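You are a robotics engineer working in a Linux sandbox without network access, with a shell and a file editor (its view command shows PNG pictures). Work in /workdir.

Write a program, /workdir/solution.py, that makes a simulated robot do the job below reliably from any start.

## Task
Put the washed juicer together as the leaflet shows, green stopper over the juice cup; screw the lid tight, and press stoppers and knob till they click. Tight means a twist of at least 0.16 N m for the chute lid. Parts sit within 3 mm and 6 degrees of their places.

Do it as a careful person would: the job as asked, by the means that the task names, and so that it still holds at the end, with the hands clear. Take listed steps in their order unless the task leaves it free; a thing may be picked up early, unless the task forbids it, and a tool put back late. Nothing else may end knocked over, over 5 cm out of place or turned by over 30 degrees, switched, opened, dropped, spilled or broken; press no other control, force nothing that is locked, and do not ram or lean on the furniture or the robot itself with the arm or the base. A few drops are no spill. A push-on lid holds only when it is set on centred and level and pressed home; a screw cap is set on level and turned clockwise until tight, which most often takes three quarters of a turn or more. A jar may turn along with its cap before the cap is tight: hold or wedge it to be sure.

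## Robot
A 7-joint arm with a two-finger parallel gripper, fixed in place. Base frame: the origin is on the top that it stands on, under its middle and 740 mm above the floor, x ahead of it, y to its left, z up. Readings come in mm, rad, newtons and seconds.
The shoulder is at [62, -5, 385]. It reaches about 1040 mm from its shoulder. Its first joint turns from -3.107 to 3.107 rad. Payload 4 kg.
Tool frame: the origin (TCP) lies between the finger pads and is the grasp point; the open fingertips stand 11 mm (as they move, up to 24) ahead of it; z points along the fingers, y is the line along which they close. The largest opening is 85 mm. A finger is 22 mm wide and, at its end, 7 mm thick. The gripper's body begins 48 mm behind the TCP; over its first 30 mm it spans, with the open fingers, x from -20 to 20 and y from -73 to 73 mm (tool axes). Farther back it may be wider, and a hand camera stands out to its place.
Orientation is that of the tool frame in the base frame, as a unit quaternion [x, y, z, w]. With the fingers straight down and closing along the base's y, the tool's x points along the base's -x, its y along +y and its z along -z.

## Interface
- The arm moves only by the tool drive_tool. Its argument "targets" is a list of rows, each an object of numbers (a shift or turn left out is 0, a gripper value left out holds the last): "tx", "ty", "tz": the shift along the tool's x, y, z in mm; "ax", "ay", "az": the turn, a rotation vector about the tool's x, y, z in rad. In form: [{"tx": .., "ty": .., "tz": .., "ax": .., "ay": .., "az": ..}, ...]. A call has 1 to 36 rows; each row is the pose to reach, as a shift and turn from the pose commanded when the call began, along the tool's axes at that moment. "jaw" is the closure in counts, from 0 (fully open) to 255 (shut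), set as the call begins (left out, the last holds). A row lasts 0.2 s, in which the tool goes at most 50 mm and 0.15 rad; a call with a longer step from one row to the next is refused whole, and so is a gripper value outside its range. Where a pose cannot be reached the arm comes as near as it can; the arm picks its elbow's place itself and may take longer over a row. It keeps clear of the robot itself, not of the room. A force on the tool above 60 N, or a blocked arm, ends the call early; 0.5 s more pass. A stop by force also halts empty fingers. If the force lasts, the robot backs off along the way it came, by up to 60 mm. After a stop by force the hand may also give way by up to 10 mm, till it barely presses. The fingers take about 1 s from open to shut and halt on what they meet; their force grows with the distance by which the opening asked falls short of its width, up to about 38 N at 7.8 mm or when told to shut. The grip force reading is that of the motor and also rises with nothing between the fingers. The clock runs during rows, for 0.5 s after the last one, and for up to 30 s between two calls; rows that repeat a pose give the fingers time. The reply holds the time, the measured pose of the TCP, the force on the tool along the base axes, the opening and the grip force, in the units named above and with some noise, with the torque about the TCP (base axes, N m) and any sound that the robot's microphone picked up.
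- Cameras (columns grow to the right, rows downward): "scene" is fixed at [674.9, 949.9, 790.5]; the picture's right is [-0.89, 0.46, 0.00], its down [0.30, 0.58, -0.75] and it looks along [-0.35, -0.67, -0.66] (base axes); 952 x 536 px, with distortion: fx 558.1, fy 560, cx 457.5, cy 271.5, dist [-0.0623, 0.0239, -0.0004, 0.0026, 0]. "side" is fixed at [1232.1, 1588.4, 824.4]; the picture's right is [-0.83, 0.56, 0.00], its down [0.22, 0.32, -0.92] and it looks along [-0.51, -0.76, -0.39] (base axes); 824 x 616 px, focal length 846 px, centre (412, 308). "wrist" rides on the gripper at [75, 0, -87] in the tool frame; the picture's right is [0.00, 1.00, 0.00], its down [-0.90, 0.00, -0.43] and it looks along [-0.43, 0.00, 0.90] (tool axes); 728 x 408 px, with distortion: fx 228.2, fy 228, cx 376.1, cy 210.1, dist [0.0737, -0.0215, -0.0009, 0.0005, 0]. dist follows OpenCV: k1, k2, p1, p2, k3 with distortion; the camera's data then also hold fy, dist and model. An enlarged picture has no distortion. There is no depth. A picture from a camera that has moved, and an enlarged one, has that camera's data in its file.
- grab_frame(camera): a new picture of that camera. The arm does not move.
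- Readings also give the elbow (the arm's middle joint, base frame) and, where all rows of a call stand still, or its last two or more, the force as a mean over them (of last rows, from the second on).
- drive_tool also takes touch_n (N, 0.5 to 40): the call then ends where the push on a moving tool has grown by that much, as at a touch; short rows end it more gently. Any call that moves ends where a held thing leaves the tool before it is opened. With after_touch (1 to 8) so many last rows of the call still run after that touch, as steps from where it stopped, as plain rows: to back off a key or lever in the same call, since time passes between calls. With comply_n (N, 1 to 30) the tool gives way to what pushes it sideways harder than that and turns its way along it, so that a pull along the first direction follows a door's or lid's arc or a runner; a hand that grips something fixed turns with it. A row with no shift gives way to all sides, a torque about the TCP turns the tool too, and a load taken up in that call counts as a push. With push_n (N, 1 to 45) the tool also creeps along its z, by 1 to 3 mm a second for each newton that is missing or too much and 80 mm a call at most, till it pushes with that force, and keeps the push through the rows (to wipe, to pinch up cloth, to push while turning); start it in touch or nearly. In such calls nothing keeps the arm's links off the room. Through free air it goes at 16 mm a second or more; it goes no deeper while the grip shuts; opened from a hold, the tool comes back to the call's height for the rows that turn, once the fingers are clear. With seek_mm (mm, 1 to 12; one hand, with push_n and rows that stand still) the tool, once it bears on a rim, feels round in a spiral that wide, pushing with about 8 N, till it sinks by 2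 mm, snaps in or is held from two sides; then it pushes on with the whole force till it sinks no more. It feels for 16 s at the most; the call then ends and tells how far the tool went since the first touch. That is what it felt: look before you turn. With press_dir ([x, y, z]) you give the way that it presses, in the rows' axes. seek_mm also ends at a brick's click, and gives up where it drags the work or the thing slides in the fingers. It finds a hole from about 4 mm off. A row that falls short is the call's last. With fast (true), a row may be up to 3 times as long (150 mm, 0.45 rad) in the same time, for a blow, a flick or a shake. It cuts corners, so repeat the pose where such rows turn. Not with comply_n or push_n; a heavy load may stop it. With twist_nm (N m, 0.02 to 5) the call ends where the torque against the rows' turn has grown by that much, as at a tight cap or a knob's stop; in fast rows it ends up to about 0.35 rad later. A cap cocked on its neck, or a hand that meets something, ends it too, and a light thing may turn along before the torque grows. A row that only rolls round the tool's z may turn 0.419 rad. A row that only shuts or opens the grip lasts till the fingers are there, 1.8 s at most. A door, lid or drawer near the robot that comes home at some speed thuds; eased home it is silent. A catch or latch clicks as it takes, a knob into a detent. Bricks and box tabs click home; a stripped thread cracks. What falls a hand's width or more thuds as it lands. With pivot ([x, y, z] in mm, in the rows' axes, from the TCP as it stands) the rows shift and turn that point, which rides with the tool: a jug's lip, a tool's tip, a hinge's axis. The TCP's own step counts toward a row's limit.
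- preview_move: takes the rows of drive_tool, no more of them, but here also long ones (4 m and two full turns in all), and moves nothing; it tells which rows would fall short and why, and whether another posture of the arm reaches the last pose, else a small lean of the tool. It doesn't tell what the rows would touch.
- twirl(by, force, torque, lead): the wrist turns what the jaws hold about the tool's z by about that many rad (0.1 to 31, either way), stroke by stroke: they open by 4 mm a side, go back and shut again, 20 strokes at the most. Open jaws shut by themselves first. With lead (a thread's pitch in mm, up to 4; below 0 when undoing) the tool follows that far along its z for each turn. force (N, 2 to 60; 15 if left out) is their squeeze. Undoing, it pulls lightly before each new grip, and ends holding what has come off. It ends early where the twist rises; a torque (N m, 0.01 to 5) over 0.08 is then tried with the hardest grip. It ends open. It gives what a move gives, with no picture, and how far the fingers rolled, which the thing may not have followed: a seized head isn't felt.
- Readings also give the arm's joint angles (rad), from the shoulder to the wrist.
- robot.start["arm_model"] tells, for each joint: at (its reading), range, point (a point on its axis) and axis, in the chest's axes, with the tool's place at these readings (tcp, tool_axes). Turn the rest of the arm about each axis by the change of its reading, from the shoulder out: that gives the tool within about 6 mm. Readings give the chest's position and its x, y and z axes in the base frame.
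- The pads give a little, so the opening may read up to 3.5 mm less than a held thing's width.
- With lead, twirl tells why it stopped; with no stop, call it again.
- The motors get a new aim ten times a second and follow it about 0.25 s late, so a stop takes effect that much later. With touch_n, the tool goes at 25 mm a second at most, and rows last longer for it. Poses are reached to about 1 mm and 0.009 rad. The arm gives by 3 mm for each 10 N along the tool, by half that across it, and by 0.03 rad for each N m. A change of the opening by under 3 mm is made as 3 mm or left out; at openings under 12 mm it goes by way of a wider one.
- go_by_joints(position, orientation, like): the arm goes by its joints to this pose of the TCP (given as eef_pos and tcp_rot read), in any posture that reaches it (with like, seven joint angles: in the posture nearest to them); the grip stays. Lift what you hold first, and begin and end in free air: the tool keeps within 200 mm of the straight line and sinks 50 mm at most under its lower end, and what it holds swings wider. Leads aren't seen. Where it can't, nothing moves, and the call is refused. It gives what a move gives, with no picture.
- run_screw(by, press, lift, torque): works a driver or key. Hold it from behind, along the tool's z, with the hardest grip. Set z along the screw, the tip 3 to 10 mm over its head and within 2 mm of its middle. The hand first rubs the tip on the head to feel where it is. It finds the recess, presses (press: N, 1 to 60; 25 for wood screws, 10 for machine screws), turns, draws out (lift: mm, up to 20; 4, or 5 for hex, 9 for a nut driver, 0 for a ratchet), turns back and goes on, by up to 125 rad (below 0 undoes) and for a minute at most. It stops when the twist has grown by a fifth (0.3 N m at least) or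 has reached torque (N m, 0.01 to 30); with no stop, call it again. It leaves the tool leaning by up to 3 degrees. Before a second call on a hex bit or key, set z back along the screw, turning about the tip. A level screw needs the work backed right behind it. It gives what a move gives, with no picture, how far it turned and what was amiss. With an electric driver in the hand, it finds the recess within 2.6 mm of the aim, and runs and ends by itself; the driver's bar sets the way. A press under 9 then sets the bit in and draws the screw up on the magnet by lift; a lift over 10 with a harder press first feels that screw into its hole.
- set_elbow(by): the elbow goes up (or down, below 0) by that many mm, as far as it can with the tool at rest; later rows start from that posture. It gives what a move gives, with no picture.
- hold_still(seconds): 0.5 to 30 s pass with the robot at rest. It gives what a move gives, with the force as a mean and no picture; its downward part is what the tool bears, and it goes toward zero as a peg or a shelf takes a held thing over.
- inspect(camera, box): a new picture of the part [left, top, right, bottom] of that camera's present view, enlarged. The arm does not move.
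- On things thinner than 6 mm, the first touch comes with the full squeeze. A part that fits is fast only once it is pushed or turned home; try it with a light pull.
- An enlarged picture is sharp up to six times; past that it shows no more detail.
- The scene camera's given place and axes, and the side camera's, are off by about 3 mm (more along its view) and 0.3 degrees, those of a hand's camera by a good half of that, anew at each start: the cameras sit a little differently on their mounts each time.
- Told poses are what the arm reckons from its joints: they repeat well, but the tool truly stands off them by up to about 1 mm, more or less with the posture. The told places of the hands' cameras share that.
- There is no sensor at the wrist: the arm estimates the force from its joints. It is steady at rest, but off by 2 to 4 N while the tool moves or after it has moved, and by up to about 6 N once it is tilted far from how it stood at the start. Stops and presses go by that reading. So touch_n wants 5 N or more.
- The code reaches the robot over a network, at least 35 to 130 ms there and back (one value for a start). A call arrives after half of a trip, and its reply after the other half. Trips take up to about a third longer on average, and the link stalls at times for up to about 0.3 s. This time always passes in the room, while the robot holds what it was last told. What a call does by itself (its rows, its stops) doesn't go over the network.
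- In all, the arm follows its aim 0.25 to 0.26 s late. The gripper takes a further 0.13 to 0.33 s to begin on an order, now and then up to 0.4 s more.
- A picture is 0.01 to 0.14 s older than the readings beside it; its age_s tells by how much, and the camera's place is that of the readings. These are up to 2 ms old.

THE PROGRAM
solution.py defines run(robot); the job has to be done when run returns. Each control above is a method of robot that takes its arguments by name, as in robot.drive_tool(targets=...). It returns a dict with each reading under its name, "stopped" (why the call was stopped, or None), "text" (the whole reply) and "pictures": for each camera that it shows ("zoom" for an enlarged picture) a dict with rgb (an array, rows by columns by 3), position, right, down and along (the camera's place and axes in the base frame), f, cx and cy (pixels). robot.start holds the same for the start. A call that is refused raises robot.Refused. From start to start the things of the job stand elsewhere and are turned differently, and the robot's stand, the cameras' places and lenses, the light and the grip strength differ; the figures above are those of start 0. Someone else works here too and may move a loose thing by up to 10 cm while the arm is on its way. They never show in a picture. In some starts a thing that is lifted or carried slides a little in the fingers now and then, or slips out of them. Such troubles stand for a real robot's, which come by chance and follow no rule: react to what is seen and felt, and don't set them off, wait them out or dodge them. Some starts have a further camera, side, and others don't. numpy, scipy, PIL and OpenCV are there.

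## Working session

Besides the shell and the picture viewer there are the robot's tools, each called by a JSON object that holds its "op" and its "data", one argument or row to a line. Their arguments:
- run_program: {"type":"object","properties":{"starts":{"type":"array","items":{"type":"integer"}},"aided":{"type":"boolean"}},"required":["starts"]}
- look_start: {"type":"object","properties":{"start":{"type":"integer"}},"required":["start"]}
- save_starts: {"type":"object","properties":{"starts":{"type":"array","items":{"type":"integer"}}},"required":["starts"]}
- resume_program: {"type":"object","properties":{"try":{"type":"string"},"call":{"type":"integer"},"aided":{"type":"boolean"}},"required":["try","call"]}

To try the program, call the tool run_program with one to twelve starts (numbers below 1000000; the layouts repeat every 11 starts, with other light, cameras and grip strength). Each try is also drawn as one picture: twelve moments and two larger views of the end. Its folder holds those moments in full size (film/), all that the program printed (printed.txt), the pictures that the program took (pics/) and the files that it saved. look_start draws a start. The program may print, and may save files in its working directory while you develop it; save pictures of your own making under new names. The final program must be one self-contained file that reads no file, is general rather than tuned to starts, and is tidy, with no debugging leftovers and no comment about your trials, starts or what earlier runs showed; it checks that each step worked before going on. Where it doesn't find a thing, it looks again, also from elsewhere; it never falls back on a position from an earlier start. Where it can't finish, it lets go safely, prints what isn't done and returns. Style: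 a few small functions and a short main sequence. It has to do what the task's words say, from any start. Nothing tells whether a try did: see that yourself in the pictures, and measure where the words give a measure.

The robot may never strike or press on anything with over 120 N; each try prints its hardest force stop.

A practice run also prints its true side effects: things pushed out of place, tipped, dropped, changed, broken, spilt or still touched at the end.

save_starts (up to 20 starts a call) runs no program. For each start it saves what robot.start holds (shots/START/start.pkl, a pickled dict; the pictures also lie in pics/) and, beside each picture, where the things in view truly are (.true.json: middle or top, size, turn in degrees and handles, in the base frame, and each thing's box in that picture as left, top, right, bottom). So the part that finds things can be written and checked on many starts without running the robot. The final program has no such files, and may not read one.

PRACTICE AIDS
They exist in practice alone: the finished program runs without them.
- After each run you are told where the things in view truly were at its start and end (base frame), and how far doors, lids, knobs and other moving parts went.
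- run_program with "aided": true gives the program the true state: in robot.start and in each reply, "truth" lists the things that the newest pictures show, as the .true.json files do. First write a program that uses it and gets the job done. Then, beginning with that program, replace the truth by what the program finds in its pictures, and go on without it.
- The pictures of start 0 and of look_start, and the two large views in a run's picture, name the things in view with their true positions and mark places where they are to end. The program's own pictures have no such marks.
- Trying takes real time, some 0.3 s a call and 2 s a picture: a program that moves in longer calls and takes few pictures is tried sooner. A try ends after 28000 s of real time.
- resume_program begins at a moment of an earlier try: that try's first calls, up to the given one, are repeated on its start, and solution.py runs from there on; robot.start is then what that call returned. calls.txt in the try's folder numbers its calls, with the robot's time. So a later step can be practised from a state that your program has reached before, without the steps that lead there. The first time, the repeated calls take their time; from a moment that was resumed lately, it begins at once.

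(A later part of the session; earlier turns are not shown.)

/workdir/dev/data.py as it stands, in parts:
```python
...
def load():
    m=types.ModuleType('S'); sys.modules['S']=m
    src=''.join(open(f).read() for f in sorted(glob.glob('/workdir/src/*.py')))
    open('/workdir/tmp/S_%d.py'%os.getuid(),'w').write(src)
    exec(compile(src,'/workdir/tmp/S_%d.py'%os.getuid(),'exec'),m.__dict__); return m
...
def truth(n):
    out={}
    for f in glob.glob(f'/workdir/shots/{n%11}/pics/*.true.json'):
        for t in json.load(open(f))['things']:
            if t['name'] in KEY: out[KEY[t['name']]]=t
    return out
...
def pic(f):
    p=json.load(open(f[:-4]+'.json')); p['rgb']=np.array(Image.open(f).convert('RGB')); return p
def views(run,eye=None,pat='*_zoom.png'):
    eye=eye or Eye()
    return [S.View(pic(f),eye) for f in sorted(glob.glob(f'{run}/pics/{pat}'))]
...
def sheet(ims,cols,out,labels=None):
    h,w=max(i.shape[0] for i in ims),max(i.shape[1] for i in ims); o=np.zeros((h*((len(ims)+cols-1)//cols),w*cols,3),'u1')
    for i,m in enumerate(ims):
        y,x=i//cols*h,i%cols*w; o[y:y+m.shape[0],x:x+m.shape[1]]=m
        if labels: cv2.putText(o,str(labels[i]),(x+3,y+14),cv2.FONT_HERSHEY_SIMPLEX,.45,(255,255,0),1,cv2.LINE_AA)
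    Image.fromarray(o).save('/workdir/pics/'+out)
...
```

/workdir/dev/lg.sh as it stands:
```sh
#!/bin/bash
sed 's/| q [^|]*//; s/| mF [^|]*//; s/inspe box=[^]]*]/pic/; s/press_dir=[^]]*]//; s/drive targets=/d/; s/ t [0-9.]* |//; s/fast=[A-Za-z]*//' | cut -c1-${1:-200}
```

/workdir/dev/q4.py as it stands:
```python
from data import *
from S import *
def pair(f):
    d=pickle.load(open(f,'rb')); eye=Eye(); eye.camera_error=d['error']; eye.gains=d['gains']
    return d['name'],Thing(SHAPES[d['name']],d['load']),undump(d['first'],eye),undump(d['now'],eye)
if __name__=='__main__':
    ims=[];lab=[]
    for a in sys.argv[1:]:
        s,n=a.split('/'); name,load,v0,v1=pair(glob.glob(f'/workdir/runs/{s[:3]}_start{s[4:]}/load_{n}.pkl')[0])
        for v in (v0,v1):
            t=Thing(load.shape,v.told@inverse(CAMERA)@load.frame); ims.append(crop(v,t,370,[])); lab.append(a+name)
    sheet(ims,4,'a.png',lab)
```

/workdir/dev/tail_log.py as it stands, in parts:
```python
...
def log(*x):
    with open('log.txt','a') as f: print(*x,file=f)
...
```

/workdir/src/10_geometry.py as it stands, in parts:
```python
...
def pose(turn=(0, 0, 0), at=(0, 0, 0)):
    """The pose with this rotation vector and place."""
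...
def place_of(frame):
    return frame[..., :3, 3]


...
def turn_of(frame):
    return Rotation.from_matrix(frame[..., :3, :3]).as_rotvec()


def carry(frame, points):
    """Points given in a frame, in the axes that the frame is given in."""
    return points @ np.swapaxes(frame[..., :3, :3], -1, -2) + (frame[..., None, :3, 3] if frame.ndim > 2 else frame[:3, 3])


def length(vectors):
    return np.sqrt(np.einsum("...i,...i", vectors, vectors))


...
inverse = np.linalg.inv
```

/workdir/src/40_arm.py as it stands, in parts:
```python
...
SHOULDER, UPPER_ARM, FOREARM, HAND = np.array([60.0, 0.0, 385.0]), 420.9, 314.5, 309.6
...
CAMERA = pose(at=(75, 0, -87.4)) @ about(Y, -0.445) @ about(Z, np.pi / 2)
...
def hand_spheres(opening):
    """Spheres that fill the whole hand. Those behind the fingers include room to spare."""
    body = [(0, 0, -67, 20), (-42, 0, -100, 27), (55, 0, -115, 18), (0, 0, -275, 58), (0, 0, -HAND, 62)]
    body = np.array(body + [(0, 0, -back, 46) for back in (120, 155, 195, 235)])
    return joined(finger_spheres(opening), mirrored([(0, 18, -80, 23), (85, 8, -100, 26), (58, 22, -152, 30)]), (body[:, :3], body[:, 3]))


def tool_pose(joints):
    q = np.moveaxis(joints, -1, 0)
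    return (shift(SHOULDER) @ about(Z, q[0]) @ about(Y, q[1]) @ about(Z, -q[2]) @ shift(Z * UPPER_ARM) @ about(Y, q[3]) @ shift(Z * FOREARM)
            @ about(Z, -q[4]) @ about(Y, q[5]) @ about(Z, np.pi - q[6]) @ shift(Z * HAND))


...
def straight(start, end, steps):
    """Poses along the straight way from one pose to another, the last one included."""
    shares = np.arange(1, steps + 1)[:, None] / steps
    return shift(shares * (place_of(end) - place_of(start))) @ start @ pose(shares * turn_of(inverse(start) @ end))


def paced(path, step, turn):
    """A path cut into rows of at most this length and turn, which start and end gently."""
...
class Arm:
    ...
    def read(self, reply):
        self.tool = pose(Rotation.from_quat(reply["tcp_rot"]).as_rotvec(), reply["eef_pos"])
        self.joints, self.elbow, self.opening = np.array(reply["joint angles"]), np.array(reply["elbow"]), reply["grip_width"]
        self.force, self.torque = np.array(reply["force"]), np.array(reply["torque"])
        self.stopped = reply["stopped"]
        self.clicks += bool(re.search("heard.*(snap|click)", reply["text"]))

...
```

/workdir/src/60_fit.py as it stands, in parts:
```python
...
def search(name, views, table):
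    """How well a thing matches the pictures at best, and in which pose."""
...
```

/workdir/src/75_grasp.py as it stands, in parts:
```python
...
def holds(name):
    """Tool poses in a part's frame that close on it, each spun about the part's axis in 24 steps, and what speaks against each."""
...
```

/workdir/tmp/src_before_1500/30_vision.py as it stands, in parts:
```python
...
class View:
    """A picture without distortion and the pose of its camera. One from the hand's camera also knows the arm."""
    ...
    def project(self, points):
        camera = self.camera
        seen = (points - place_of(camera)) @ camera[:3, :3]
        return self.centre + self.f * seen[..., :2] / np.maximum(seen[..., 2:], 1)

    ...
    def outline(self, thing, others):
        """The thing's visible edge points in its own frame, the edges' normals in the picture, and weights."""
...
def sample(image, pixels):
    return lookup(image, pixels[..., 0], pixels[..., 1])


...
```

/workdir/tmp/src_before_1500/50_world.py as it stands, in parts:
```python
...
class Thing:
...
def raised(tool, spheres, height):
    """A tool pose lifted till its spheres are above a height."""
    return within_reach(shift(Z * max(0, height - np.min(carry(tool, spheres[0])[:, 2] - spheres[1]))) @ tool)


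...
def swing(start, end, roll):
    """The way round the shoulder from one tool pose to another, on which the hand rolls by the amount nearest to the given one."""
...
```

View /workdir/pics/a.png

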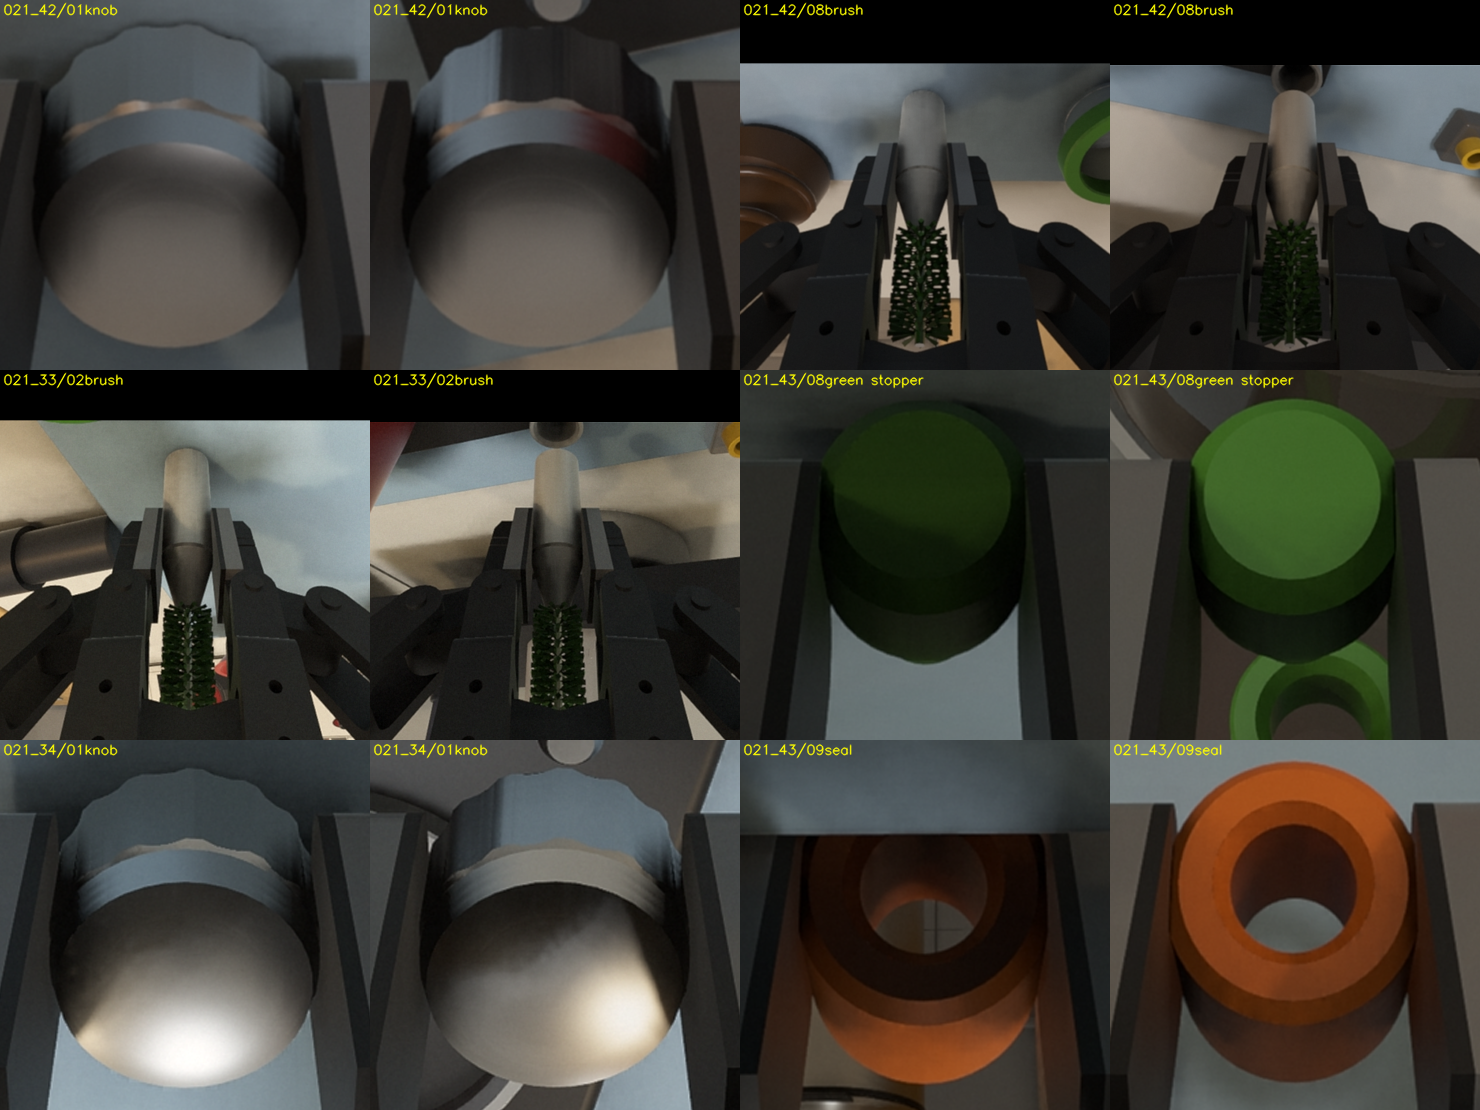

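```bash
cd /workdir; export OMP_NUM_THREADS=1 OPENBLAS_NUM_THREADS=1; cat > dev/q5.py <<'E'
from q4 import *
def edge_shift(load, views, extra=0):
    first = views[0]
    points, normals, weights = first.outline(Thing(load.shape, first.told @ inverse(CAMERA) @ load.frame), [])
    steps, profiles = np.arange(-120, 121) / 10, []
    for i,view in enumerate(views):
        placed = carry(view.told @ inverse(CAMERA) @ load.frame, points)
        pixels = view.project(placed[:, None] + (steps[:, None]+extra*i) * view.told[:3, 1])
        slopes = length(np.gradient(sample(view.smooth, pixels), axis=1)) * view.holds(pixels)
        slopes = slopes ** 2 / (slopes ** 2 + (3 * np.median(slopes[slopes>0])) ** 2)
        profiles.append(slopes - ndimage.uniform_filter1d(slopes, 25))
    pattern = (profiles[0] * (weights * normals[:, 1] ** 2)[:, None])[:, 100:-100]
    matches = np.array([np.sum(pattern * profiles[1][:, k:k + 41]) for k in range(201)])
    k=np.argmax(matches)
    return (k-100)/10, matches[k]/np.sum(pattern*profiles[0][:,100:-100]), matches[92:109].max()/np.r_[matches[:88],matches[113:]].max()
for f in sorted(glob.glob('/workdir/runs/0[12]*/load_*.pkl')):
    try: name,load,v0,v1=pair(f)
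    except KeyError: continue
    r=edge_shift(load,[v0,v1]); 
    if abs(r[0])>.45 or r[2]<2: print(f[14:],name,np.array(r),[edge_shift(load,[v0,v1],e)[0] for e in (2,-4)])
print(len(glob.glob('/workdir/runs/0[12]*/load_*.pkl')))
E
cd dev; timeout 500 python3 q5.py
```

```text
015_start13/load_01.pkl yellow stopper [-0.9   0.37  1.75] [np.float64(-2.9), np.float64(3.1)]
015_start17/load_08.pkl lid [0.5  0.21 1.88] [np.float64(-1.5), np.float64(4.5)]
015_start17/load_11.pkl lid [1.2  0.14 1.05] [np.float64(-0.8), np.float64(5.2)]
015_start17/load_12.pkl lid [0.   0.33 1.81] [np.float64(-2.0), np.float64(4.0)]
015_start17/load_15.pkl lid [-2.    0.13  0.69] [np.float64(-4.0), np.float64(2.0)]
015_start17/load_18.pkl lid [0.5  0.16 2.55] [np.float64(-1.5), np.float64(4.5)]
015_start18/load_02.pkl seal [-0.1   0.72  1.57] [np.float64(-2.1), np.float64(3.9)]
021_start33/load_09.pkl green stopper [-0.1   0.81  1.93] [np.float64(-2.1), np.float64(3.9)]
021_start42/load_02.pkl knob [0.8  0.18 1.1 ] [np.float64(-1.2), np.float64(4.8)]
021_start42/load_04.pkl knob [ 5.9   0.21 -0.04] [np.float64(3.9), np.float64(9.9)]
021_start42/load_06.pkl knob [3.8  0.18 0.42] [np.float64(9.7), np.float64(7.8)]
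021_start42/load_08.pkl brush [0.1  0.67 1.73] [np.float64(-1.9), np.float64(4.1)]
021_start42/load_09.pkl brush [-7.6   0.14  0.32] [np.float64(-9.6), np.float64(-7.0)]
021_start42/load_11.pkl brush [0.7  0.39 1.78] [np.float64(-1.3), np.float64(4.7)]
021_start43/load_07.pkl yellow stopper [0.   0.79 1.85] [np.float64(-2.0), np.float64(4.0)]
021_start43/load_09.pkl seal [-0.1   0.64  1.88] [np.float64(-2.1), np.float64(3.9)]
021_start43/load_14.pkl lid [2.2  0.22 0.86] [np.float64(0.2), np.float64(6.2)]
120
```

```bash
cd /workdir; grep '^found\|^doubt' runs/021_start34/log.txt | cut -c1-100 | head -24; awk '/^===== pulp cup/,/^TROUBLE/' runs/021_start34/log.txt | sed 's/| F .*| w/| w/' | cut -c1-260 | head -20
```

```text
found base [ 296.41 -252.72   88.  ] [0. 0. 1.]
found hopper [ 709.54 -157.97   32.  ] [0. 0. 1.]
found lid [ 535.57 -136.08   68.  ] [0. 0. 1.]
found drum [  68.03 -238.48   39.5 ] [0. 0. 1.]
found strainer [   2.66 -472.35   51.5 ] [0. 0. 1.]
found pulp cup [-227.09 -491.08   29.45] [-0.99 -0.14  0.03]
found pusher [ 537.25 -435.79   59.  ] [0. 0. 1.]
found auger [ 447.44 -429.68   48.  ] [0. 0. 1.]
found wiper [ -96.98 -335.29   45.  ] [0. 0. 1.]
found sieve [ 757.83 -403.5    22.9 ] [ 0.48 -0.    0.88]
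found brush [ 691.41 -393.06   60.  ] [0. 0. 1.]
found seal [ 338.18 -363.94   22.  ] [0. 0. 1.]
found green stopper [ 282.77 -452.3    21.01] [-0.31 -0.95  0.01]
found yellow stopper [ 163.47 -450.51   21.25] [-0.44  0.9  -0.06]
found juice cup [ 552.2  -314.27   54.5 ] [0. 0. 1.]
found stand [ 196.03 -412.82   17.  ] [0. 0. 1.]
found other stand [ 396.09 -413.11   17.  ] [0. 0. 1.]
found knob [  87.95 -383.88   21.45] [0. 0. 1.]
doubtful ['green stopper'] ['green stopper']
doubtful ['green stopper'] ['green stopper']
doubtful [] []
doubtful [] []
doubtful [] []
===== pulp cup
#254 previ targets=28 every row is in reach 
#255 drive targets=11 fast=True t 357.4 | p [-165.1, -453.8, 186.9] | w 68.7 | gf 0.1 | q [-1.707, 0.616, 0.152, 1.957, 0.78, 0.4, 0.377] | 
#256 inspe box=[288, 108, 462, 205]  TRUE [-226.0, -491.0, 29.0] tilt 89 yaw -81.0
#257 previ targets=28 every row is in reach 
#258 drive targets=18 fast=True t 361.8 | p [-207.0, -438.7, 192.2] | w 68.7 | gf 0.2 | q [-2.068, 0.571, 0.194, 1.986, -0.853, 0.337, -1.353] | 
#259 inspe box=[299, 115, 453, 201]  TRUE [-226.0, -491.0, 29.0] tilt 89 yaw -81.0
#260 previ targets=28 every row is in reach 
#261 drive targets=9 fast=True t 364.4 | p [-237.7, -504.6, 201.0] | w 68.7 | gf 0.0 | q [-2.084, 0.958, 0.12, 1.009, -0.154, 1.344, -0.534] | 
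#262 inspe box=[278, 100, 482, 214]  TRUE [-226.0, -491.0, 29.0] tilt 89 yaw -81.0
study pulp cup [0.84] [-226.32 -491.77   28.59] [-0.99 -0.15  0.02]
plan pulp cup [(13.1, True)]
#263 previ targets=30 every row is in reach 
#264 drive targets=6 fast=True jaw=36 t 369.3 | p [-232.6, -486.5, 367.6] | w 72.8 | gf 0.0 | q [-2.051, 0.991, 0.234, 0.433, -0.147, 2.039, -0.855] | 
#265 drive targets=6 fast=True t 371.1 | p [-244.4, -520.3, 104.7] | w 72.8 | gf 0.1 | q [-2.009, 1.239, 0.211, 0.731, -0.134, 1.463, -0.874] | 
TROUBLE pulp cup: the arm does not get there
```

```bash
cd /workdir; grep -A2 '^#265 ' runs/021_start34/log.txt | cut -c1-250; grep '^#26[456] ' runs/021_start34/calls.txt | cut -c1-300; sed -n 264,266p runs/021_start34/calls.txt | cut -c1-300; echo; awk '/^===== knob/,/^TROUBLE/' runs/021_start34/log.txt | grep -v previ | dev/lg.sh 150 | tail -22 | grep -v ' d[0-9]'; echo; awk '/^===== knob/,/^STATE/' runs/021_start43/log.txt | grep -v previ | dev/lg.sh 150 | grep -v ' d[0-9]' | grep -v 'pic *$' | cut -c1-120 | head -40;  grep 'found knob\|found.*stand' runs/021_start43/log.txt
```

```text
#265 drive targets=6 fast=True t 371.1 | p [-244.4, -520.3, 104.7] | F [12.4, -1.0, 6.8] | T [0.02, 1.77, 0.59] | w 72.8 | gf 0.1 | q [-2.009, 1.239, 0.211, 0.731, -0.134, 1.463, -0.874] | 
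TROUBLE pulp cup: the arm does not get there
#266 drive targets=1 jaw=37 t 371.8 | p [-244.3, -520.2, 104.8] | F [12.6, -0.8, 6.7] | mF [12.42, -0.98, 6.68] | T [0.01, 1.75, 0.54] | w 72.8 | gf 0.1 | q [-2.011, 1.239, 0.209, 0.731, -0.134, 1.463, -0.874] | 
264 369.3 s drive_tool
265 371.1 s drive_tool
266 371.8 s drive_tool

#51 pic  TRUE [89.0, -386.0, 22.0] tilt 0 yaw -46.0
#55 pic  TRUE [89.0, -386.0, 22.0] tilt 0 yaw -46.0
study knob [0.67] [  88.47 -386.48   21.45] [0. 0. 1.]
plan knob [(5.7, True)]
#58 set_e by=200 p [88.6, -387.0, 151.2] | F [0.3, 0.5, 0.0] | T [0.12, 0.04, 0.07] | w 40.1 | gf 0.0 | out of reach, approached as far as the arm can
#60 pic  TRUE [89.0, -386.0, 22.0] tilt 0 yaw -46.0
#61 pic  TRUE [89.0, -386.0, 22.0] tilt 0 yaw -46.0
doubtful ['green stopper'] ['green stopper']
#64 pic  TRUE [89.0, -386.0, 22.0] tilt 0 yaw -46.0
#67 pic  TRUE [89.0, -386.0, 22.0] tilt 0 yaw -46.0
#70 pic  TRUE [89.0, -386.0, 22.0] tilt 0 yaw -46.0
#73 pic  TRUE [89.0, -386.0, 22.0] tilt 0 yaw -46.0
TROUBLE knob: the green stopper had moved

===== knob
#50 pic  TRUE [491.0, -245.0, 22.0] tilt 0 yaw -88.0
#53 pic  TRUE [491.0, -245.0, 22.0] tilt 0 yaw -88.0
study knob [0.59] [ 492.14 -243.85   21.45] [0. 0. 1.]
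#56 pic  TRUE [491.0, -245.0, 22.0] tilt 0 yaw -88.0
#59 pic  TRUE [491.0, -245.0, 22.0] tilt 0 yaw -88.0
#62 pic  TRUE [491.0, -245.0, 22.0] tilt 0 yaw -88.0
#65 pic  TRUE [491.0, -245.0, 22.0] tilt 0 yaw -88.0
#68 set_e by=200 p [492.9, -207.8, 160.3] | F [0.0, 0.8, -0.2] | T [-0.04, 0.04, -0.16] | w 85.1 | gf 0.0 | out of reach
#70 pic  TRUE [491.0, -245.0, 22.0] tilt 0 yaw -88.0
#73 pic  TRUE [491.0, -245.0, 22.0] tilt 0 yaw -88.0
study knob [0.6] [ 492.16 -243.39   21.45] [0. 0. 1.]
#76 pic  TRUE [491.0, -245.0, 22.0] tilt 0 yaw -88.0
#79 pic  TRUE [491.0, -245.0, 22.0] tilt 0 yaw -88.0
#82 pic  TRUE [491.0, -245.0, 22.0] tilt 0 yaw -88.0
#85 pic  TRUE [491.0, -245.0, 22.0] tilt 0 yaw -88.0
#89 go_by p [665.5, -74.7, 552.2] | F [-0.1, -2.0, -1.8] | T [0.33, -0.16, 0.35] | w 85.1 | gf 0.2 | 
#90 go_by p [580.1, -67.6, 454.0] | F [0.5, 0.4, -0.3] | T [0.05, 0.07, 0.16] | w 85.1 | gf 0.0 | 
#94 pic  TRUE [491.0, -245.0, 22.0] tilt 0 yaw -88.0
#98 pic  TRUE [491.0, -245.0, 22.0] tilt 0 yaw -88.0
#102 go_by p [613.7, -290.2, 583.0] | F [0.8, -0.1, -3.5] | T [-0.11, -0.39, 0.05] | w 85.1 | gf 0.0 | 
#103 go_by p [529.3, -235.5, 454.5] | F [1.8, -0.1, -3.6] | T [0.19, -0.14, 0.04] | w 85.1 | gf 0.2 | 
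#107 pic  TRUE [491.0, -245.0, 22.0] tilt 0 yaw -88.0
study knob [0.64] [ 491.95 -243.76   21.45] [0. 0. 1.]
plan knob [(5.7, True)]
#110 set_e by=200 p [492.5, -244.3, 150.7] | F [1.4, 0.5, -0.4] | T [0.07, 0.14, -0.07] | w 39.5 | gf 0.0 | out of reach
#112 pic  TRUE [499.0, -209.0, 22.0] tilt 0 yaw -89.0
#113 pic  TRUE [509.0, -167.0, 22.0] tilt 0 yaw -90.0
doubtful ['knob'] ['knob']
#116 pic  TRUE [509.0, -167.0, 22.0] tilt 0 yaw -90.0
#119 pic  TRUE [509.0, -167.0, 22.0] tilt 0 yaw -90.0
#122 pic  TRUE [509.0, -167.0, 22.0] tilt 0 yaw -90.0
#125 pic  TRUE [509.0, -167.0, 22.0] tilt 0 yaw -90.0
TROUBLE knob: the knob had moved
#131 pic  TRUE [509.0, -167.0, 22.0] tilt 0 yaw -90.0
#135 pic  TRUE [509.0, -167.0, 22.0] tilt 0 yaw -90.0
study knob [0.63] [ 510.14 -166.66   20.42] [0.01 0.01 1.  ]
plan knob [(6.0, True)]
#139 go_by p [675.2, -54.3, 566.6] | F [1.3, -1.9, -3.9] | T [0.27, -0.47, 0.04] | w 39.5 | gf 0.0 | 
#140 go_by p [584.1, -27.6, 453.8] | F [0.3, -0.5, -2.0] | T [0.32, -0.15, 0.03] | w 39.5 | gf 0.1 | 
found stand [ 538.57 -115.73   17.  ] [0. 0. 1.]
found other stand [ 397.15 -257.8    17.  ] [0. 0. 1.]
found knob [ 490.71 -242.95   24.46] [ 0.22 -0.21  0.95]
```

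```bash
cd /workdir; grep -B7 -A3 '^TROUBLE drum\|^TROUBLE hopper' runs/021_start43/log.txt | sed 's/| T [^|]*//; s/drive targets=/d/' | cut -c1-230; grep -B4 -A1 'limit at 60' runs/021_start42/log.txt | sed 's/| T [^|]*//; s/drive targets=/d/' | cut -c1-230
```

```text
#337 previ targets=30 would fall short: row 19, 20, 21, 22, 29 (row 19: joint 6, 7 at its end (1 is at the shoulder); short by 2.0 mm and 0.524 rad; another posture of the  
#338 previ targets=30 would fall short: row 29 (row 29: joint 6, 7 at its end (1 is at the shoulder); short by 36.0 mm and 0.0 rad; another posture of the arm reaches the l 
#339 d3 fast=True t 509.4 | p [9.7, -281.2, 363.4] | F [0.1, 0.8, -2.8] | w 69.5 | gf 0.1 | q [-1.695, 0.248, 0.461, 1.848, -0.361, 1.468, -1.606] | 
#340 go_by t 512.8 | p [-111.2, -456.1, 406.1] | F [4.2, 1.6, 1.3] | w 69.5 | gf 0.0 | q [-1.885, 0.115, 0.202, 1.89, -0.394, 0.67, -1.463] | stops so far 1 | stopped the arm was blocked (hand on something outside); the commanded 
#341 go_by t 517.8 | p [-170.1, -427.3, 428.7] | F [11.2, 29.2, -9.7] | w 69.5 | gf 0.1 | q [-1.957, 0.047, 0.127, 1.92, -0.051, 0.578, 0.017] | stops so far 1 | 
#342 previ targets=30 every row is in reach 
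#343 d13 fast=True jaw=200 t 518.9 | p [-163.2, -430.6, 425.9] | F [0.4, 0.9, 0.9] | w 53.2 | gf 0.0 | q [-1.923, 0.065, 0.127, 1.887, 0.007, 0.63, 0.037] | stops so far 2, the hardest at 60 N | stopped in row 3 the force on the t
TROUBLE drum: stopped in row 3: the force on the tool passed its limit at 60 N (the readings are from after the stop); the commanded pose is now the measured one
#344 d1 jaw=95 t 520.2 | p [-162.9, -430.2, 426.4] | F [1.6, 1.3, 0.0] | mF [1.48, 1.42, 0.0] | w 54.0 | gf 0.0 | q [-1.929, 0.065, 0.127, 1.883, -0.01, 0.639, 0.065] | stops so far 2, the hardest at 60 N | 
#345 d4 t 521.6 | p [-148.4, -402.2, 477.5] | F [-0.4, -0.2, -2.8] | w 54.0 | gf 0.0 | q [-1.908, -0.049, 0.133, 1.827, 0.021, 0.805, 0.038] | stops so far 2, the hardest at 60 N | 
#346 previ targets=28 every row is in reach 
--
#771 d11 fast=True t 1139.8 | p [547.1, 299.3, 202.8] | F [-0.4, -0.1, 0.4] | w 59.7 | gf 0.1 | q [0.469, 0.871, -0.365, 1.265, 0.515, 1.152, 0.243] | stops so far 2, the hardest at 60 N | 
#772 inspe box=[291, 111, 473, 212]  TRUE [566.0, 279.0, 32.0] tilt 0 yaw 179.0
study hopper [0.71] [565.99 279.91  32.  ] [0. 0. 1.]
plan hopper [(7.2, True)]
#773 previ targets=30 would fall short: row 20, 21 (row 20: joint 7 at its end (1 is at the shoulder); short by 1.0 mm and 0.192 rad; another posture of the arm reaches the 
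#774 previ targets=30 every row is in reach 
#775 d14 fast=True jaw=200 t 1146.0 | p [616.1, 198.6, 196.1] | F [-0.9, -0.6, 1.3] | w 18.4 | gf 0.1 | q [-0.335, 1.618, -1.775, 0.892, 0.963, 1.635, 3.002] | the upper arm leant on something, up to 67 N | hardest press of base, 
TROUBLE hopper: stopped in row 14: the arm was blocked (upper arm on something outside); the commanded pose is now the measured one
#776 d1 jaw=200 t 1146.8 | p [616.1, 198.6, 196.1] | F [-0.9, -0.6, 1.3] | mF [-0.9, -0.63, 1.25] | w 18.4 | gf 0.0 | q [-0.335, 1.62, -1.775, 0.892, 0.963, 1.635, 3.002] | hardest press of base, trunk or arm so far 65 N | stops s
#777 d4 t 1148.2 | p [635.9, 162.0, 239.4] | F [-1.5, 0.5, 1.3] | w 18.4 | gf 0.1 | q [-0.316, 1.566, -1.859, 0.73, 0.993, 1.785, 3.06] | hardest press of base, trunk or arm so far 65 N | stops so far 3, the hardest at 60 N | 
#778 previ targets=28 every row is in reach 
#202 d5 fast=False t 323.3 | p [394.3, 505.2, 62.0] | F [0.2, 0.8, 1.6] | w 25.0 | gf 26.5 | q [0.932, 1.061, -0.304, 1.396, 0.77, 0.723, 1.489] | 
#203 inspe box=[286, 204, 467, 306]  TRUE [401.0, 505.0, 52.0] tilt 43 yaw 114.0 true-believed in tool [-5.85 -0.39 -1.99] tilt 0.4
load knob 0.18 0.2 moved [13.05  0.02 -7.11] [-0.01  6.05 -0.01]
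kept load_06
#204 d3 t 325.2 | p [404.8, 504.8, 38.6] | F [-0.2, 1.1, 3.3] | w 25.0 | gf 26.8 | q [1.011, 1.1, -0.201, 1.408, 0.843, 0.66, 1.368] | stops so far 1, the hardest at 60 N | stopped in row 3 the force on the tool passed its limit a
#205 d2 t 326.2 | p [405.5, 505.1, 38.5] | F [-4.7, -2.3, 10.4] | w 25.0 | gf 27.1 | q [1.025, 1.098, -0.185, 1.415, 0.855, 0.648, 1.346] | stops so far 1, the hardest at 60 N | 
```

```bash
cd /workdir; export OMP_NUM_THREADS=1 OPENBLAS_NUM_THREADS=1; cat > dev/q6.py <<'E'
from data import *
from S import *
ims=[];lab=[]
for n in (0,1,3,6,8,10):
    T=truth(n)['base']; B=pose(Z*np.radians(T['yaw']),(*T['centre'][:2],0)); v=View(pic(f'/workdir/shots/{n}/pics/000_scene.png'))
    for z in (0,-740):
        u,w=np.meshgrid(np.arange(-1000,-260,2.),np.arange(-700,700,4.)[::-1] if z==0 else np.arange(-1500,-100,4.)[::-1])
        im=sample(v.rgb,v.project(carry(B,np.dstack([u,w,0*u+z])))).copy()
        for k in range(-1000,-300,100): cv2.line(im,((k+1000)//2,0),((k+1000)//2,350 if k==-700 else 20),(255,0,255),1)
        ims.append(im); lab.append(f'{n} z{z}')
sheet(ims,4,'a.png',lab)
for n in range(11):
    T=truth(n); B=pose(Z*np.radians(T['base']['yaw']),(*T['base']['centre'][:2],0)); P=carry(inverse(B),np.array([t['centre'] for t in T.values()]))
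    print(n,'shoulder',carry(inverse(B),SHOULDER)[:2].round(),'u range',P[:,0].min().round(),P[:,0].max().round())
E
cd dev; python3 q6.py; grep 'fall short' ../runs/021_start*/log.txt | cut -c9-20,29-190 | head -40
```

```text
0 shoulder [-97. 242.] u range -333.0 497.0
1 shoulder [-237.  252.] u range -523.0 461.0
2 shoulder [-147.  242.] u range -427.0 470.0
3 shoulder [-247.  292.] u range -440.0 468.0
021_start33/#49 previ targets=28 would fall short: row 17 (row 17: joint 7 at its end (1 is at the shoulder); short by 1.0 mm and 1.798 rad; another posture of the arm reache
021_start33/#50 previ targets=28 would fall short: row 17, 18, 19, 20, 21, 22, 23, 24, 25, 26, 27, 28 (row 17: joint 7 at its end (1 is at the shoulder); short by 2.0 mm and 
021_start33/#87 previ targets=28 would fall short: row 19, 20, 21, 22, 23, 24, 25, 26, 27, 28 (row 19: joint 6, 7 at its end (1 is at the shoulder); short by 2.0 mm and 1.361
021_start33/#88 previ targets=28 would fall short: row 19, 20, 21, 22, 23, 24, 25, 26, 27, 28 (row 19: joint 6, 7 at its end (1 is at the shoulder); short by 1.0 mm and 0.07 
021_start33/#96 previ targets=28 would fall short: row 21, 22, 23, 24, 25, 26, 27, 28 (row 21: joint 4 at its end (1 is at the shoulder); short by 1.0 mm and 1.955 rad; anoth
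021_start33/#97 previ targets=28 would fall short: row 21, 22, 23, 24, 25, 26, 27, 28 (row 21: the arm would meet the robot's body; short by 4.0 mm and 0.209 rad; another pos
021_start33/#148 previ targets=28 would fall short: row 19, 20 (row 19: joint 4, 7 at its end (1 is at the shoulder); short by 3.0 mm and 1.815 rad; another posture of the ar
021_start33/#218 previ targets=28 would fall short: row 22, 23, 24, 25, 26, 27, 28 (row 22: joint 4 at its end (1 is at the shoulder); short by 4.0 mm and 2.688 rad; another 
021_start33/#219 previ targets=28 would fall short: row 22, 23, 24, 25, 26, 27, 28 (row 22: joint 6, 7 at its end (1 is at the shoulder); short by 9.0 mm and 0.227 rad; anoth
021_start33/#247 previ targets=30 would fall short: row 17, 18, 19, 20 (row 17: joint 6, 7 at its end (1 is at the shoulder); short by 4.0 mm and 1.204 rad; another posture o
021_start33/#286 previ targets=30 would fall short: row 22, 23, 24, 25, 26, 27, 28, 29, 30 (row 22: joint 6, 7 at its end (1 is at the shoulder); short by 9.0 mm and 1.728 ra
021_start33/#287 previ targets=30 would fall short: row 16, 17, 18, 19, 20, 21, 22, 23, 24, 25, 26, 27, 28, 29, 30 (row 16: joint 6, 7 at its end (1 is at the shoulder); shor
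021_start33/#320 previ targets=30 would fall short: row 19, 20, 21, 22, 29, 30 (row 19: joint 6, 7 at its end (1 is at the shoulder); short by 1.0 mm and 0.89 rad; another po
021_start33/#321 previ targets=30 would fall short: row 29, 30 (row 29: joint 7 at its end (1 is at the shoulder); short by 19.0 mm and 0.017 rad; another posture of the arm 
021_start33/#393 previ targets=30 would fall short: row 20, 21, 22, 23, 24, 25, 26, 27, 28, 29, 30 (row 20: joint 7 at its end (1 is at the shoulder); short by 14.0 mm and 2.
021_start33/#394 previ targets=30 would fall short: row 14, 15, 16, 17, 18, 19, 20, 21, 22, 23, 24, 25, 26, 27, 28, 29, 30 (row 14: joint 6, 7 at its end (1 is at the shoulde
021_start33/#665 previ targets=30 would fall short: row 21, 22, 23, 24, 25, 26, 27, 28, 29, 30 (row 21: joint 6, 7 at its end (1 is at the shoulder); short by 3.0 mm and 0.19
021_start33/#666 previ targets=30 would fall short: row 22, 23, 24, 25, 26, 27, 28, 29, 30 (row 22: joint 6, 7 at its end (1 is at the shoulder); short by 7.0 mm and 0.087 ra
021_start34/#19 previ targets=28 would fall short: row 22, 23, 24, 25, 26, 27, 28 (row 22: joint 6, 7 at its end (1 is at the shoulder); short by 3.0 mm and 1.449 rad; anothe
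021_start34/#20 previ targets=28 would fall short: row 15, 16, 17, 18, 19, 20, 21, 22, 23, 24, 25, 26, 27, 28 (row 15: joint 6, 7 at its end (1 is at the shoulder); short by 
021_start34/#126 previ targets=30 would fall short: row 17, 18, 19, 20, 21 (row 17: joint 6, 7 at its end (1 is at the shoulder); short by 4.0 mm and 0.82 rad; another postur
021_start34/#144 previ targets=28 would fall short: row 20, 21, 22, 23, 24, 25, 26, 27, 28 (row 20: joint 7 at its end (1 is at the shoulder); short by 0.0 mm and 0.89 rad; a
021_start34/#145 previ targets=28 would fall short: row 19, 20, 21, 22, 23, 24, 25, 26, 27, 28 (row 19: joint 6, 7 at its end (1 is at the shoulder); short by 2.0 mm and 0.05
021_start34/#186 previ targets=30 would fall short: row 22, 23, 24, 25, 26, 27, 28, 29, 30 (row 22: joint 6, 7 at its end (1 is at the shoulder); short by 5.0 mm and 1.204 ra
021_start34/#187 previ targets=30 would fall short: row 14, 15, 16, 17, 18, 19, 20, 21, 22, 23, 24, 25, 26, 27, 28, 29, 30 (row 14: joint 6, 7 at its end (1 is at the shoulde
021_start34/#204 previ targets=28 would fall short: row 21, 22, 23, 24, 28 (row 21: joint 4 at its end (1 is at the shoulder); short by 3.0 mm and 2.374 rad; another posture 
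021_start34/#205 previ targets=28 would fall short: row 23, 24, 25, 26, 27, 28 (row 23: joint 6, 7 at its end (1 is at the shoulder); short by 3.0 mm and 0.035 rad; another p
021_start34/#218 previ targets=30 would fall short: row 22, 23, 24, 25, 26, 27, 28, 29, 30 (row 22: joint 7 at its end (1 is at the shoulder); short by 0.0 mm and 0.122 rad; 
021_start34/#219 previ targets=30 would fall short: row 22, 23, 24, 25, 26, 27, 28, 29, 30 (row 22: joint 7 at its end (1 is at the shoulder); short by 4.0 mm and 0.122 rad; 
021_start42/#176 previ targets=30 would fall short: row 21, 22, 23, 24, 25, 26, 27, 28, 29, 30 (row 21: joint 6, 7 at its end (1 is at the shoulder); short by 2.0 mm and 0.99
021_start42/#177 previ targets=30 would fall short: row 18, 19, 20, 21, 22, 23, 24, 25, 26, 27, 28, 29, 30 (row 18: joint 7 at its end (1 is at the shoulder); short by 13.0 m
021_start42/#195 previ targets=30 would fall short: row 21, 22, 23, 24, 25, 26, 27, 28, 29, 30 (row 21: joint 7 at its end (1 is at the shoulder); short by 1.0 mm and 0.436 r
021_start42/#196 previ targets=30 would fall short: row 21, 22, 23, 24, 25, 26, 27, 28, 29, 30 (row 21: joint 7 at its end (1 is at the shoulder); short by 9.0 mm and 0.105 r
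021_start42/#222 previ targets=30 would fall short: row 22, 23, 24, 25, 26, 27, 28, 29, 30 (row 22: joint 7 at its end (1 is at the shoulder); short by 0.0 mm and 0.349 rad; 
021_start42/#223 previ targets=30 would fall short: row 21, 22, 23, 24, 25, 26, 27, 28, 29, 30 (row 21: joint 7 at its end (1 is at the shoulder); short by 3.0 mm and 0.175 r
021_start42/#239 previ targets=30 would fall short: row 21, 22, 23, 24, 25, 26, 27, 28, 29, 30 (row 21: joint 6, 7 at its end (1 is at the shoulder); short by 2.0 mm and 0.99
021_start42/#240 previ targets=30 would fall short: row 18, 19, 20, 21, 22, 23, 24, 25, 26, 27, 28, 29, 30 (row 18: joint 7 at its end (1 is at the shoulder); short by 15.0 m
021_start42/#325 previ targets=30 would fall short: row 19, 20, 21, 22, 23, 24, 25, 26, 27, 28, 29, 30 (row 19: joint 3, 6, 7 at its end (1 is at the shoulder); short by 2.0 
021_start42/#326 previ targets=30 would fall short: row 21, 22, 23, 24, 25, 26, 27, 28, 29, 30 (row 21: joint 7 at its end (1 is at the shoulder); short by 5.0 mm and 0.14 ra
021_start42/#393 previ targets=30 would fall short: row 20, 21, 22, 23, 24, 25, 26, 27, 28, 29, 30 (row 20: joint 7 at its end (1 is at the shoulder); short by 1.0 mm and 0.5Traceback (most recent call last):
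  File "/workdir/dev/q6.py", line 13, in <module>
    T=truth(n); B=pose(Z*np.radians(T['base']['yaw']),(*T['base']['centre'][:2],0)); P=carry(inverse(B),np.array([t['centre'] for t in T.values()]))
                                    ~^^^^^^^^
KeyError: 'base'
```

View /workdir/pics/a.png

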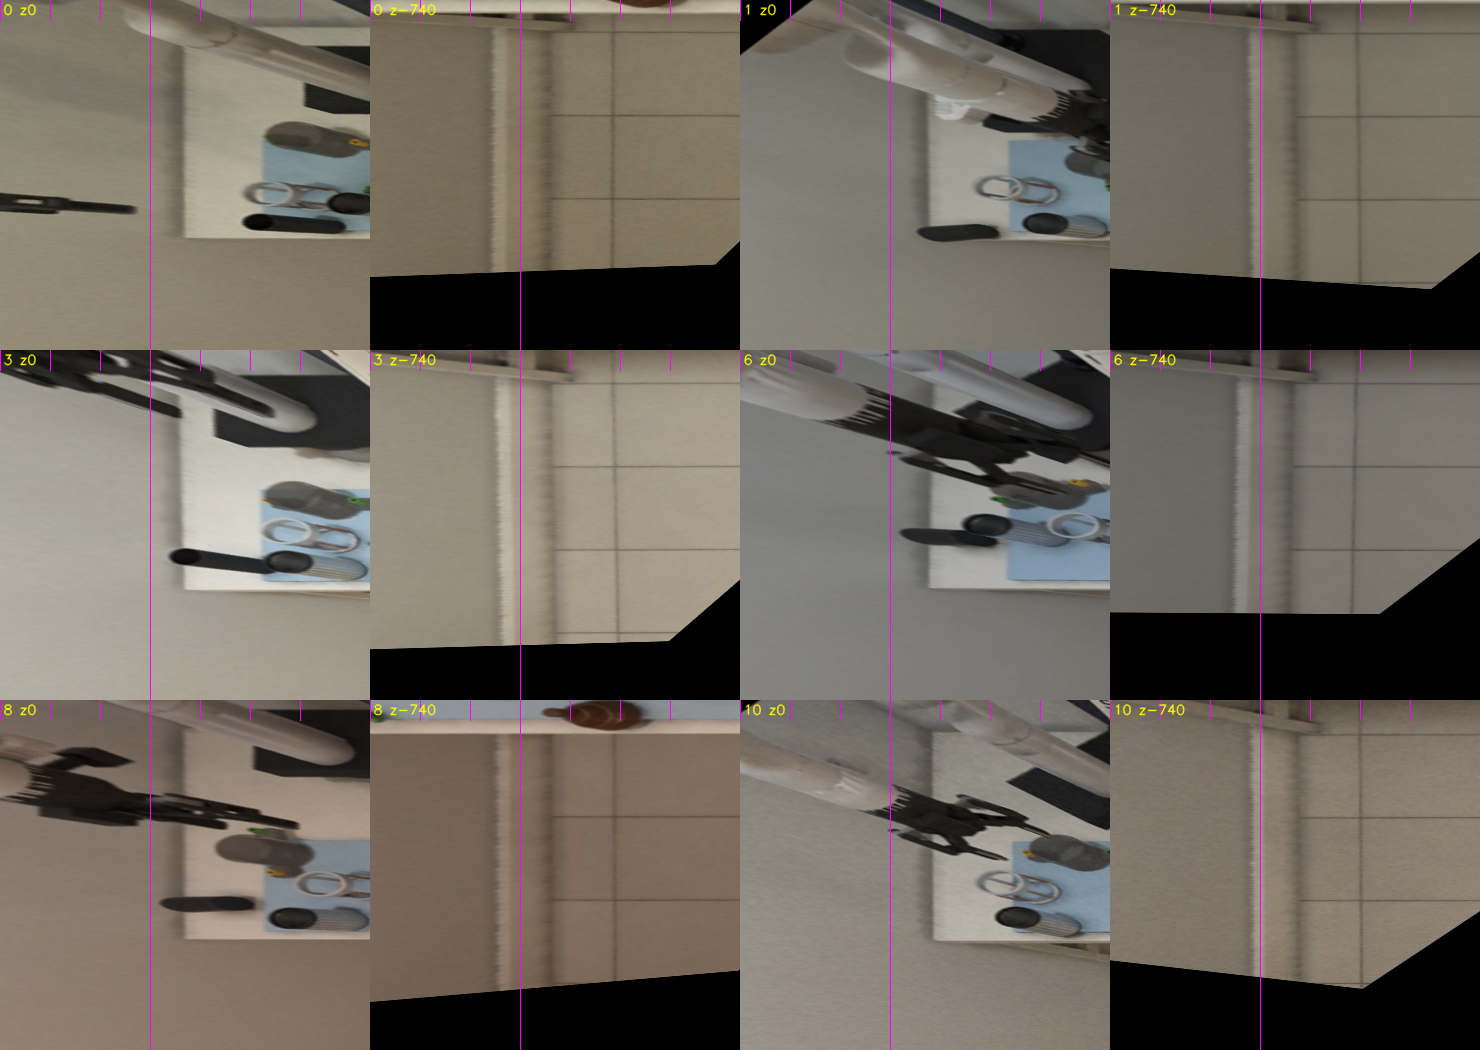

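```bash
cd /workdir; export OMP_NUM_THREADS=1 OPENBLAS_NUM_THREADS=1; cat > dev/q7.py <<'E'
from data import *
from S import *
def jac(q):
    T=tool_pose(np.vstack([q,q+1e-4*np.eye(7)]))
    return np.c_[(place_of(T[1:])-place_of(T[0]))/1000, turn_of(T[1:]@inverse(T[0]))].T/1e-4, T[0]
def track(q,path,W=np.ones(7),k=0,ref=np.zeros(7),M=np.ones(7)):
    out=[]
    for T in path:
        for it in range(3):
            J,C=jac(q); e=np.r_[(place_of(T)-place_of(C))/1000,turn_of(T@inverse(C))]
            P=(J*W).T@np.linalg.inv((J*W)@J.T+1e-5*np.eye(6))
            q=q+P@e+(k*(np.eye(7)-P@J)@((ref-q)*M) if it==0 else 0)
        out.append(q)
    return np.array(out)
def moves(run):
    L=open(run+'/log.txt').read().split('\n'); prev=None; pre=None
    for l in L:
        if 'previ' in l: pre=l if pre is None else 'second'
        m=re.search(r'\| q \[(.*?)\]',l)
        if m:
            q=np.array(m[1].split(','),float)
            if prev is not None and 'drive' in l and 'stopped' not in l: yield prev,q,pre,l.split()[0]
            prev=q; pre=None
if __name__=='__main__':
    n=0
    for q0,q1,pre,no in moves('/workdir/runs/021_start33'):
        if pre is None or pre=='second': continue
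        a,b=tool_pose(q0),tool_pose(q1); sp=hand_spheres(85); up=raised(a,sp,140)
        path=np.concatenate([a[None],straight(a,up,6),swing(up,b,np.sum(q0[[4,6]]-q1[[4,6]]))[1:]])
        e=track(q0,paced(path,35,.12))[-1]
        print(no,q0,q1,(e-q1)[[2,4,5,6]]); n+=1
        if n>34: break
E
cd dev; timeout 300 python3 q7.py
```

```text
#5 [ 1.63  0.54  0.74  1.31 -0.35  1.12  0.67] [ 0.93  0.7   0.58  0.99 -0.65  1.62  1.09] [-0.01  0.01 -0.   -0.  ]
#8 [ 0.93  0.7   0.58  0.99 -0.65  1.62  1.09] [1.41 0.01 0.47 1.92 0.02 0.91 0.64] [ 0.27 -0.01 -0.    0.01]
#11 [1.41 0.01 0.47 1.92 0.02 0.91 0.64] [ 0.69  0.44  0.61  1.44 -0.5   1.54  1.51] [ 0.04 -0.01  0.01  0.01]
#14 [ 0.69  0.44  0.61  1.44 -0.5   1.54  1.51] [ 0.79 -0.36  0.43  2.18 -0.01  1.02  1.24] [ 0.03  0.03  0.   -0.04]
#18 [ 0.47 -0.31  0.23  2.17 -0.13  1.03  1.41] [ 0.17  0.39  0.56  1.49 -0.35  1.6   1.96] [ 0.01 -0.    0.    0.  ]
#21 [ 0.17  0.39  0.56  1.49 -0.35  1.6   1.96] [-0.11 -0.11  0.67  2.01 -0.25  1.25  2.46] [ 0.03  0.   -0.   -0.01]
#24 [-0.11 -0.11  0.67  2.01 -0.25  1.25  2.46] [-0.29  0.63  0.64  1.12 -0.36  1.8   2.4 ] [ 0.07 -0.03  0.01  0.03]
#27 [-0.29  0.63  0.64  1.12 -0.36  1.8   2.4 ] [-0.59  0.58  0.65  1.17 -0.42  1.71  2.75] [-0.01  0.01 -0.   -0.  ]
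#30 [-0.59  0.58  0.65  1.17 -0.42  1.71  2.75] [-0.54  0.68  0.67  0.97 -0.35  1.7   2.65] [ 0.01 -0.01  0.    0.  ]
#33 [-0.54  0.68  0.67  0.97 -0.35  1.7   2.65] [1.11 0.11 0.51 2.08 0.09 1.06 0.92] [ 0.1  -0.01 -0.    0.02]
#36 [1.11 0.11 0.51 2.08 0.09 1.06 0.92] [ 0.99 -0.06  0.57  2.21  0.05  0.95 -0.45] [ 0.06  0.01  0.   -0.01]
#39 [ 0.99 -0.06  0.57  2.21  0.05  0.95 -0.45] [ 0.7  -0.06  0.66  2.23 -0.16  0.96 -1.52] [ 0.05  0.   -0.   -0.01]
#42 [ 0.7  -0.06  0.66  2.23 -0.16  0.96 -1.52] [ 0.67  0.21  0.46  1.96 -0.14  1.16 -0.13] [ 0.04 -0.01  0.    0.01]
#45 [ 0.67  0.21  0.46  1.96 -0.14  1.16 -0.13] [ 0.33  0.66  0.63  2.17 -1.53  0.41 -1.57] [ 0.02 -0.    0.01  0.  ]
#55 [-0.18  0.1  -0.06  1.79  0.01  0.61 -0.01] [ 0.09  0.8  -0.16  1.64  0.63  0.89  0.93] [-0.06  0.05  0.02 -0.04]
#59 [ 0.09  0.81 -0.15  1.65  0.63  0.88  0.91] [-0.06  1.03  0.03  1.06  0.    1.41  0.08] [-0.01  0.01  0.   -0.  ]
#63 [-0.06  1.04  0.03  1.07  0.    1.4   0.08] [-0.02  1.27  0.04  0.6   0.04  1.83  0.15] [-0.01  0.01  0.   -0.  ]
#76 [-0.03  1.28  0.04  0.84  0.05  1.58  0.14] [ 0.08  1.31 -0.97  1.49  0.37  1.58  2.26] [ 0.01 -0.   -0.    0.01]
#93 [ 0.59  0.1   0.05  1.8  -0.02  0.59  0.03] [ 0.55  0.58  0.08  2.1  -0.47  0.79 -0.86] [ 0.06 -0.04  0.02  0.04]
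#102 [ 0.47  0.1  -0.02  1.8   0.01  0.6  -0.01] [ 1.08  0.54 -0.33  2.28  0.85  0.69  0.61] [-0.02  0.01  0.01 -0.01]
#105 [ 1.08  0.54 -0.33  2.28  0.85  0.69  0.61] [ 0.7   0.52 -0.19  2.18  0.13  0.61  0.05] [ 0.01 -0.01 -0.    0.01]
#118 [ 0.74  0.66 -0.14  2.23  0.18  0.42  0.01] [ 0.41  0.91 -0.27  1.24 -0.31  1.07 -0.09] [-0.01  0.01 -0.   -0.  ]
#121 [ 0.41  0.91 -0.27  1.24 -0.31  1.07 -0.09] [ 1.14  0.79 -0.14  1.42  0.66  0.97  0.38] [ 0. -0. -0.  0.]
#124 [ 1.14  0.79 -0.14  1.42  0.66  0.97  0.38] [ 0.7   1.21 -0.04  0.63 -0.28  1.53 -0.93] [-0.01  0.01 -0.   -0.  ]
#136 [ 0.72  1.21 -0.05  0.78 -0.29  1.38 -0.92] [-0.09  0.33  0.12  2.2  -0.07  1.01 -0.  ] [-0.  0. -0. -0.]
#146 [-0.13  0.61  0.09  2.27 -0.12  0.61  0.06] [-0.28  0.35  0.52  2.27 -0.46  0.96 -0.8 ] [ 0.01 -0.    0.    0.  ]
#154 [ 1.41  1.38  1.93  2.25 -0.8   1.49 -3.06] [ 0.2   1.08  1.08  1.6  -1.05  1.77 -1.91] [-0.02  0.01 -0.02 -0.01]
#158 [-0.16  0.84  0.36  1.58 -0.67  1.37 -2.24] [ 1.1   0.96  0.27  1.55  0.36  1.27 -2.24] [ 0. -0. -0.  0.]
#162 [ 1.1   0.97  0.27  1.55  0.36  1.26 -2.24] [-0.34  0.7  -0.76  2.1   0.81  0.66 -0.99] [ 0.44 -0.43 -0.16  0.42]
#176 [ 0.11  0.62 -0.12  2.11  0.17  0.42 -0.37] [ 0.25  0.28 -0.52  2.15  0.2   0.75  0.15] [-0.03  0.01  0.   -0.02]
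#185 [ 0.45  0.53 -0.31  2.28  0.43  0.39 -0.08] [ 0.98  0.43 -0.35  2.16  0.66  0.9  -0.21] [ 0. -0. -0.  0.]
#188 [ 0.98  0.43 -0.35  2.16  0.66  0.9  -0.21] [ 0.24  0.39  0.07  2.14 -0.5   0.83 -0.97] [ 0. -0.  0.  0.]
#191 [ 0.24  0.39  0.07  2.14 -0.5   0.83 -0.97] [ 0.21  0.69  0.26  1.75  0.49  0.84 -0.29] [-0.01  0.01  0.   -0.01]
#194 [ 0.21  0.69  0.26  1.75  0.49  0.84 -0.29] [-0.6   0.68  0.27  1.61 -0.63  1.04 -0.78] [-0.01  0.01 -0.   -0.01]
#197 [-0.6   0.68  0.27  1.61 -0.63  1.04 -0.78] [-0.39  0.9   0.1   1.3  -0.09  1.15 -0.01] [-0.01  0.01 -0.   -0.  ]
```

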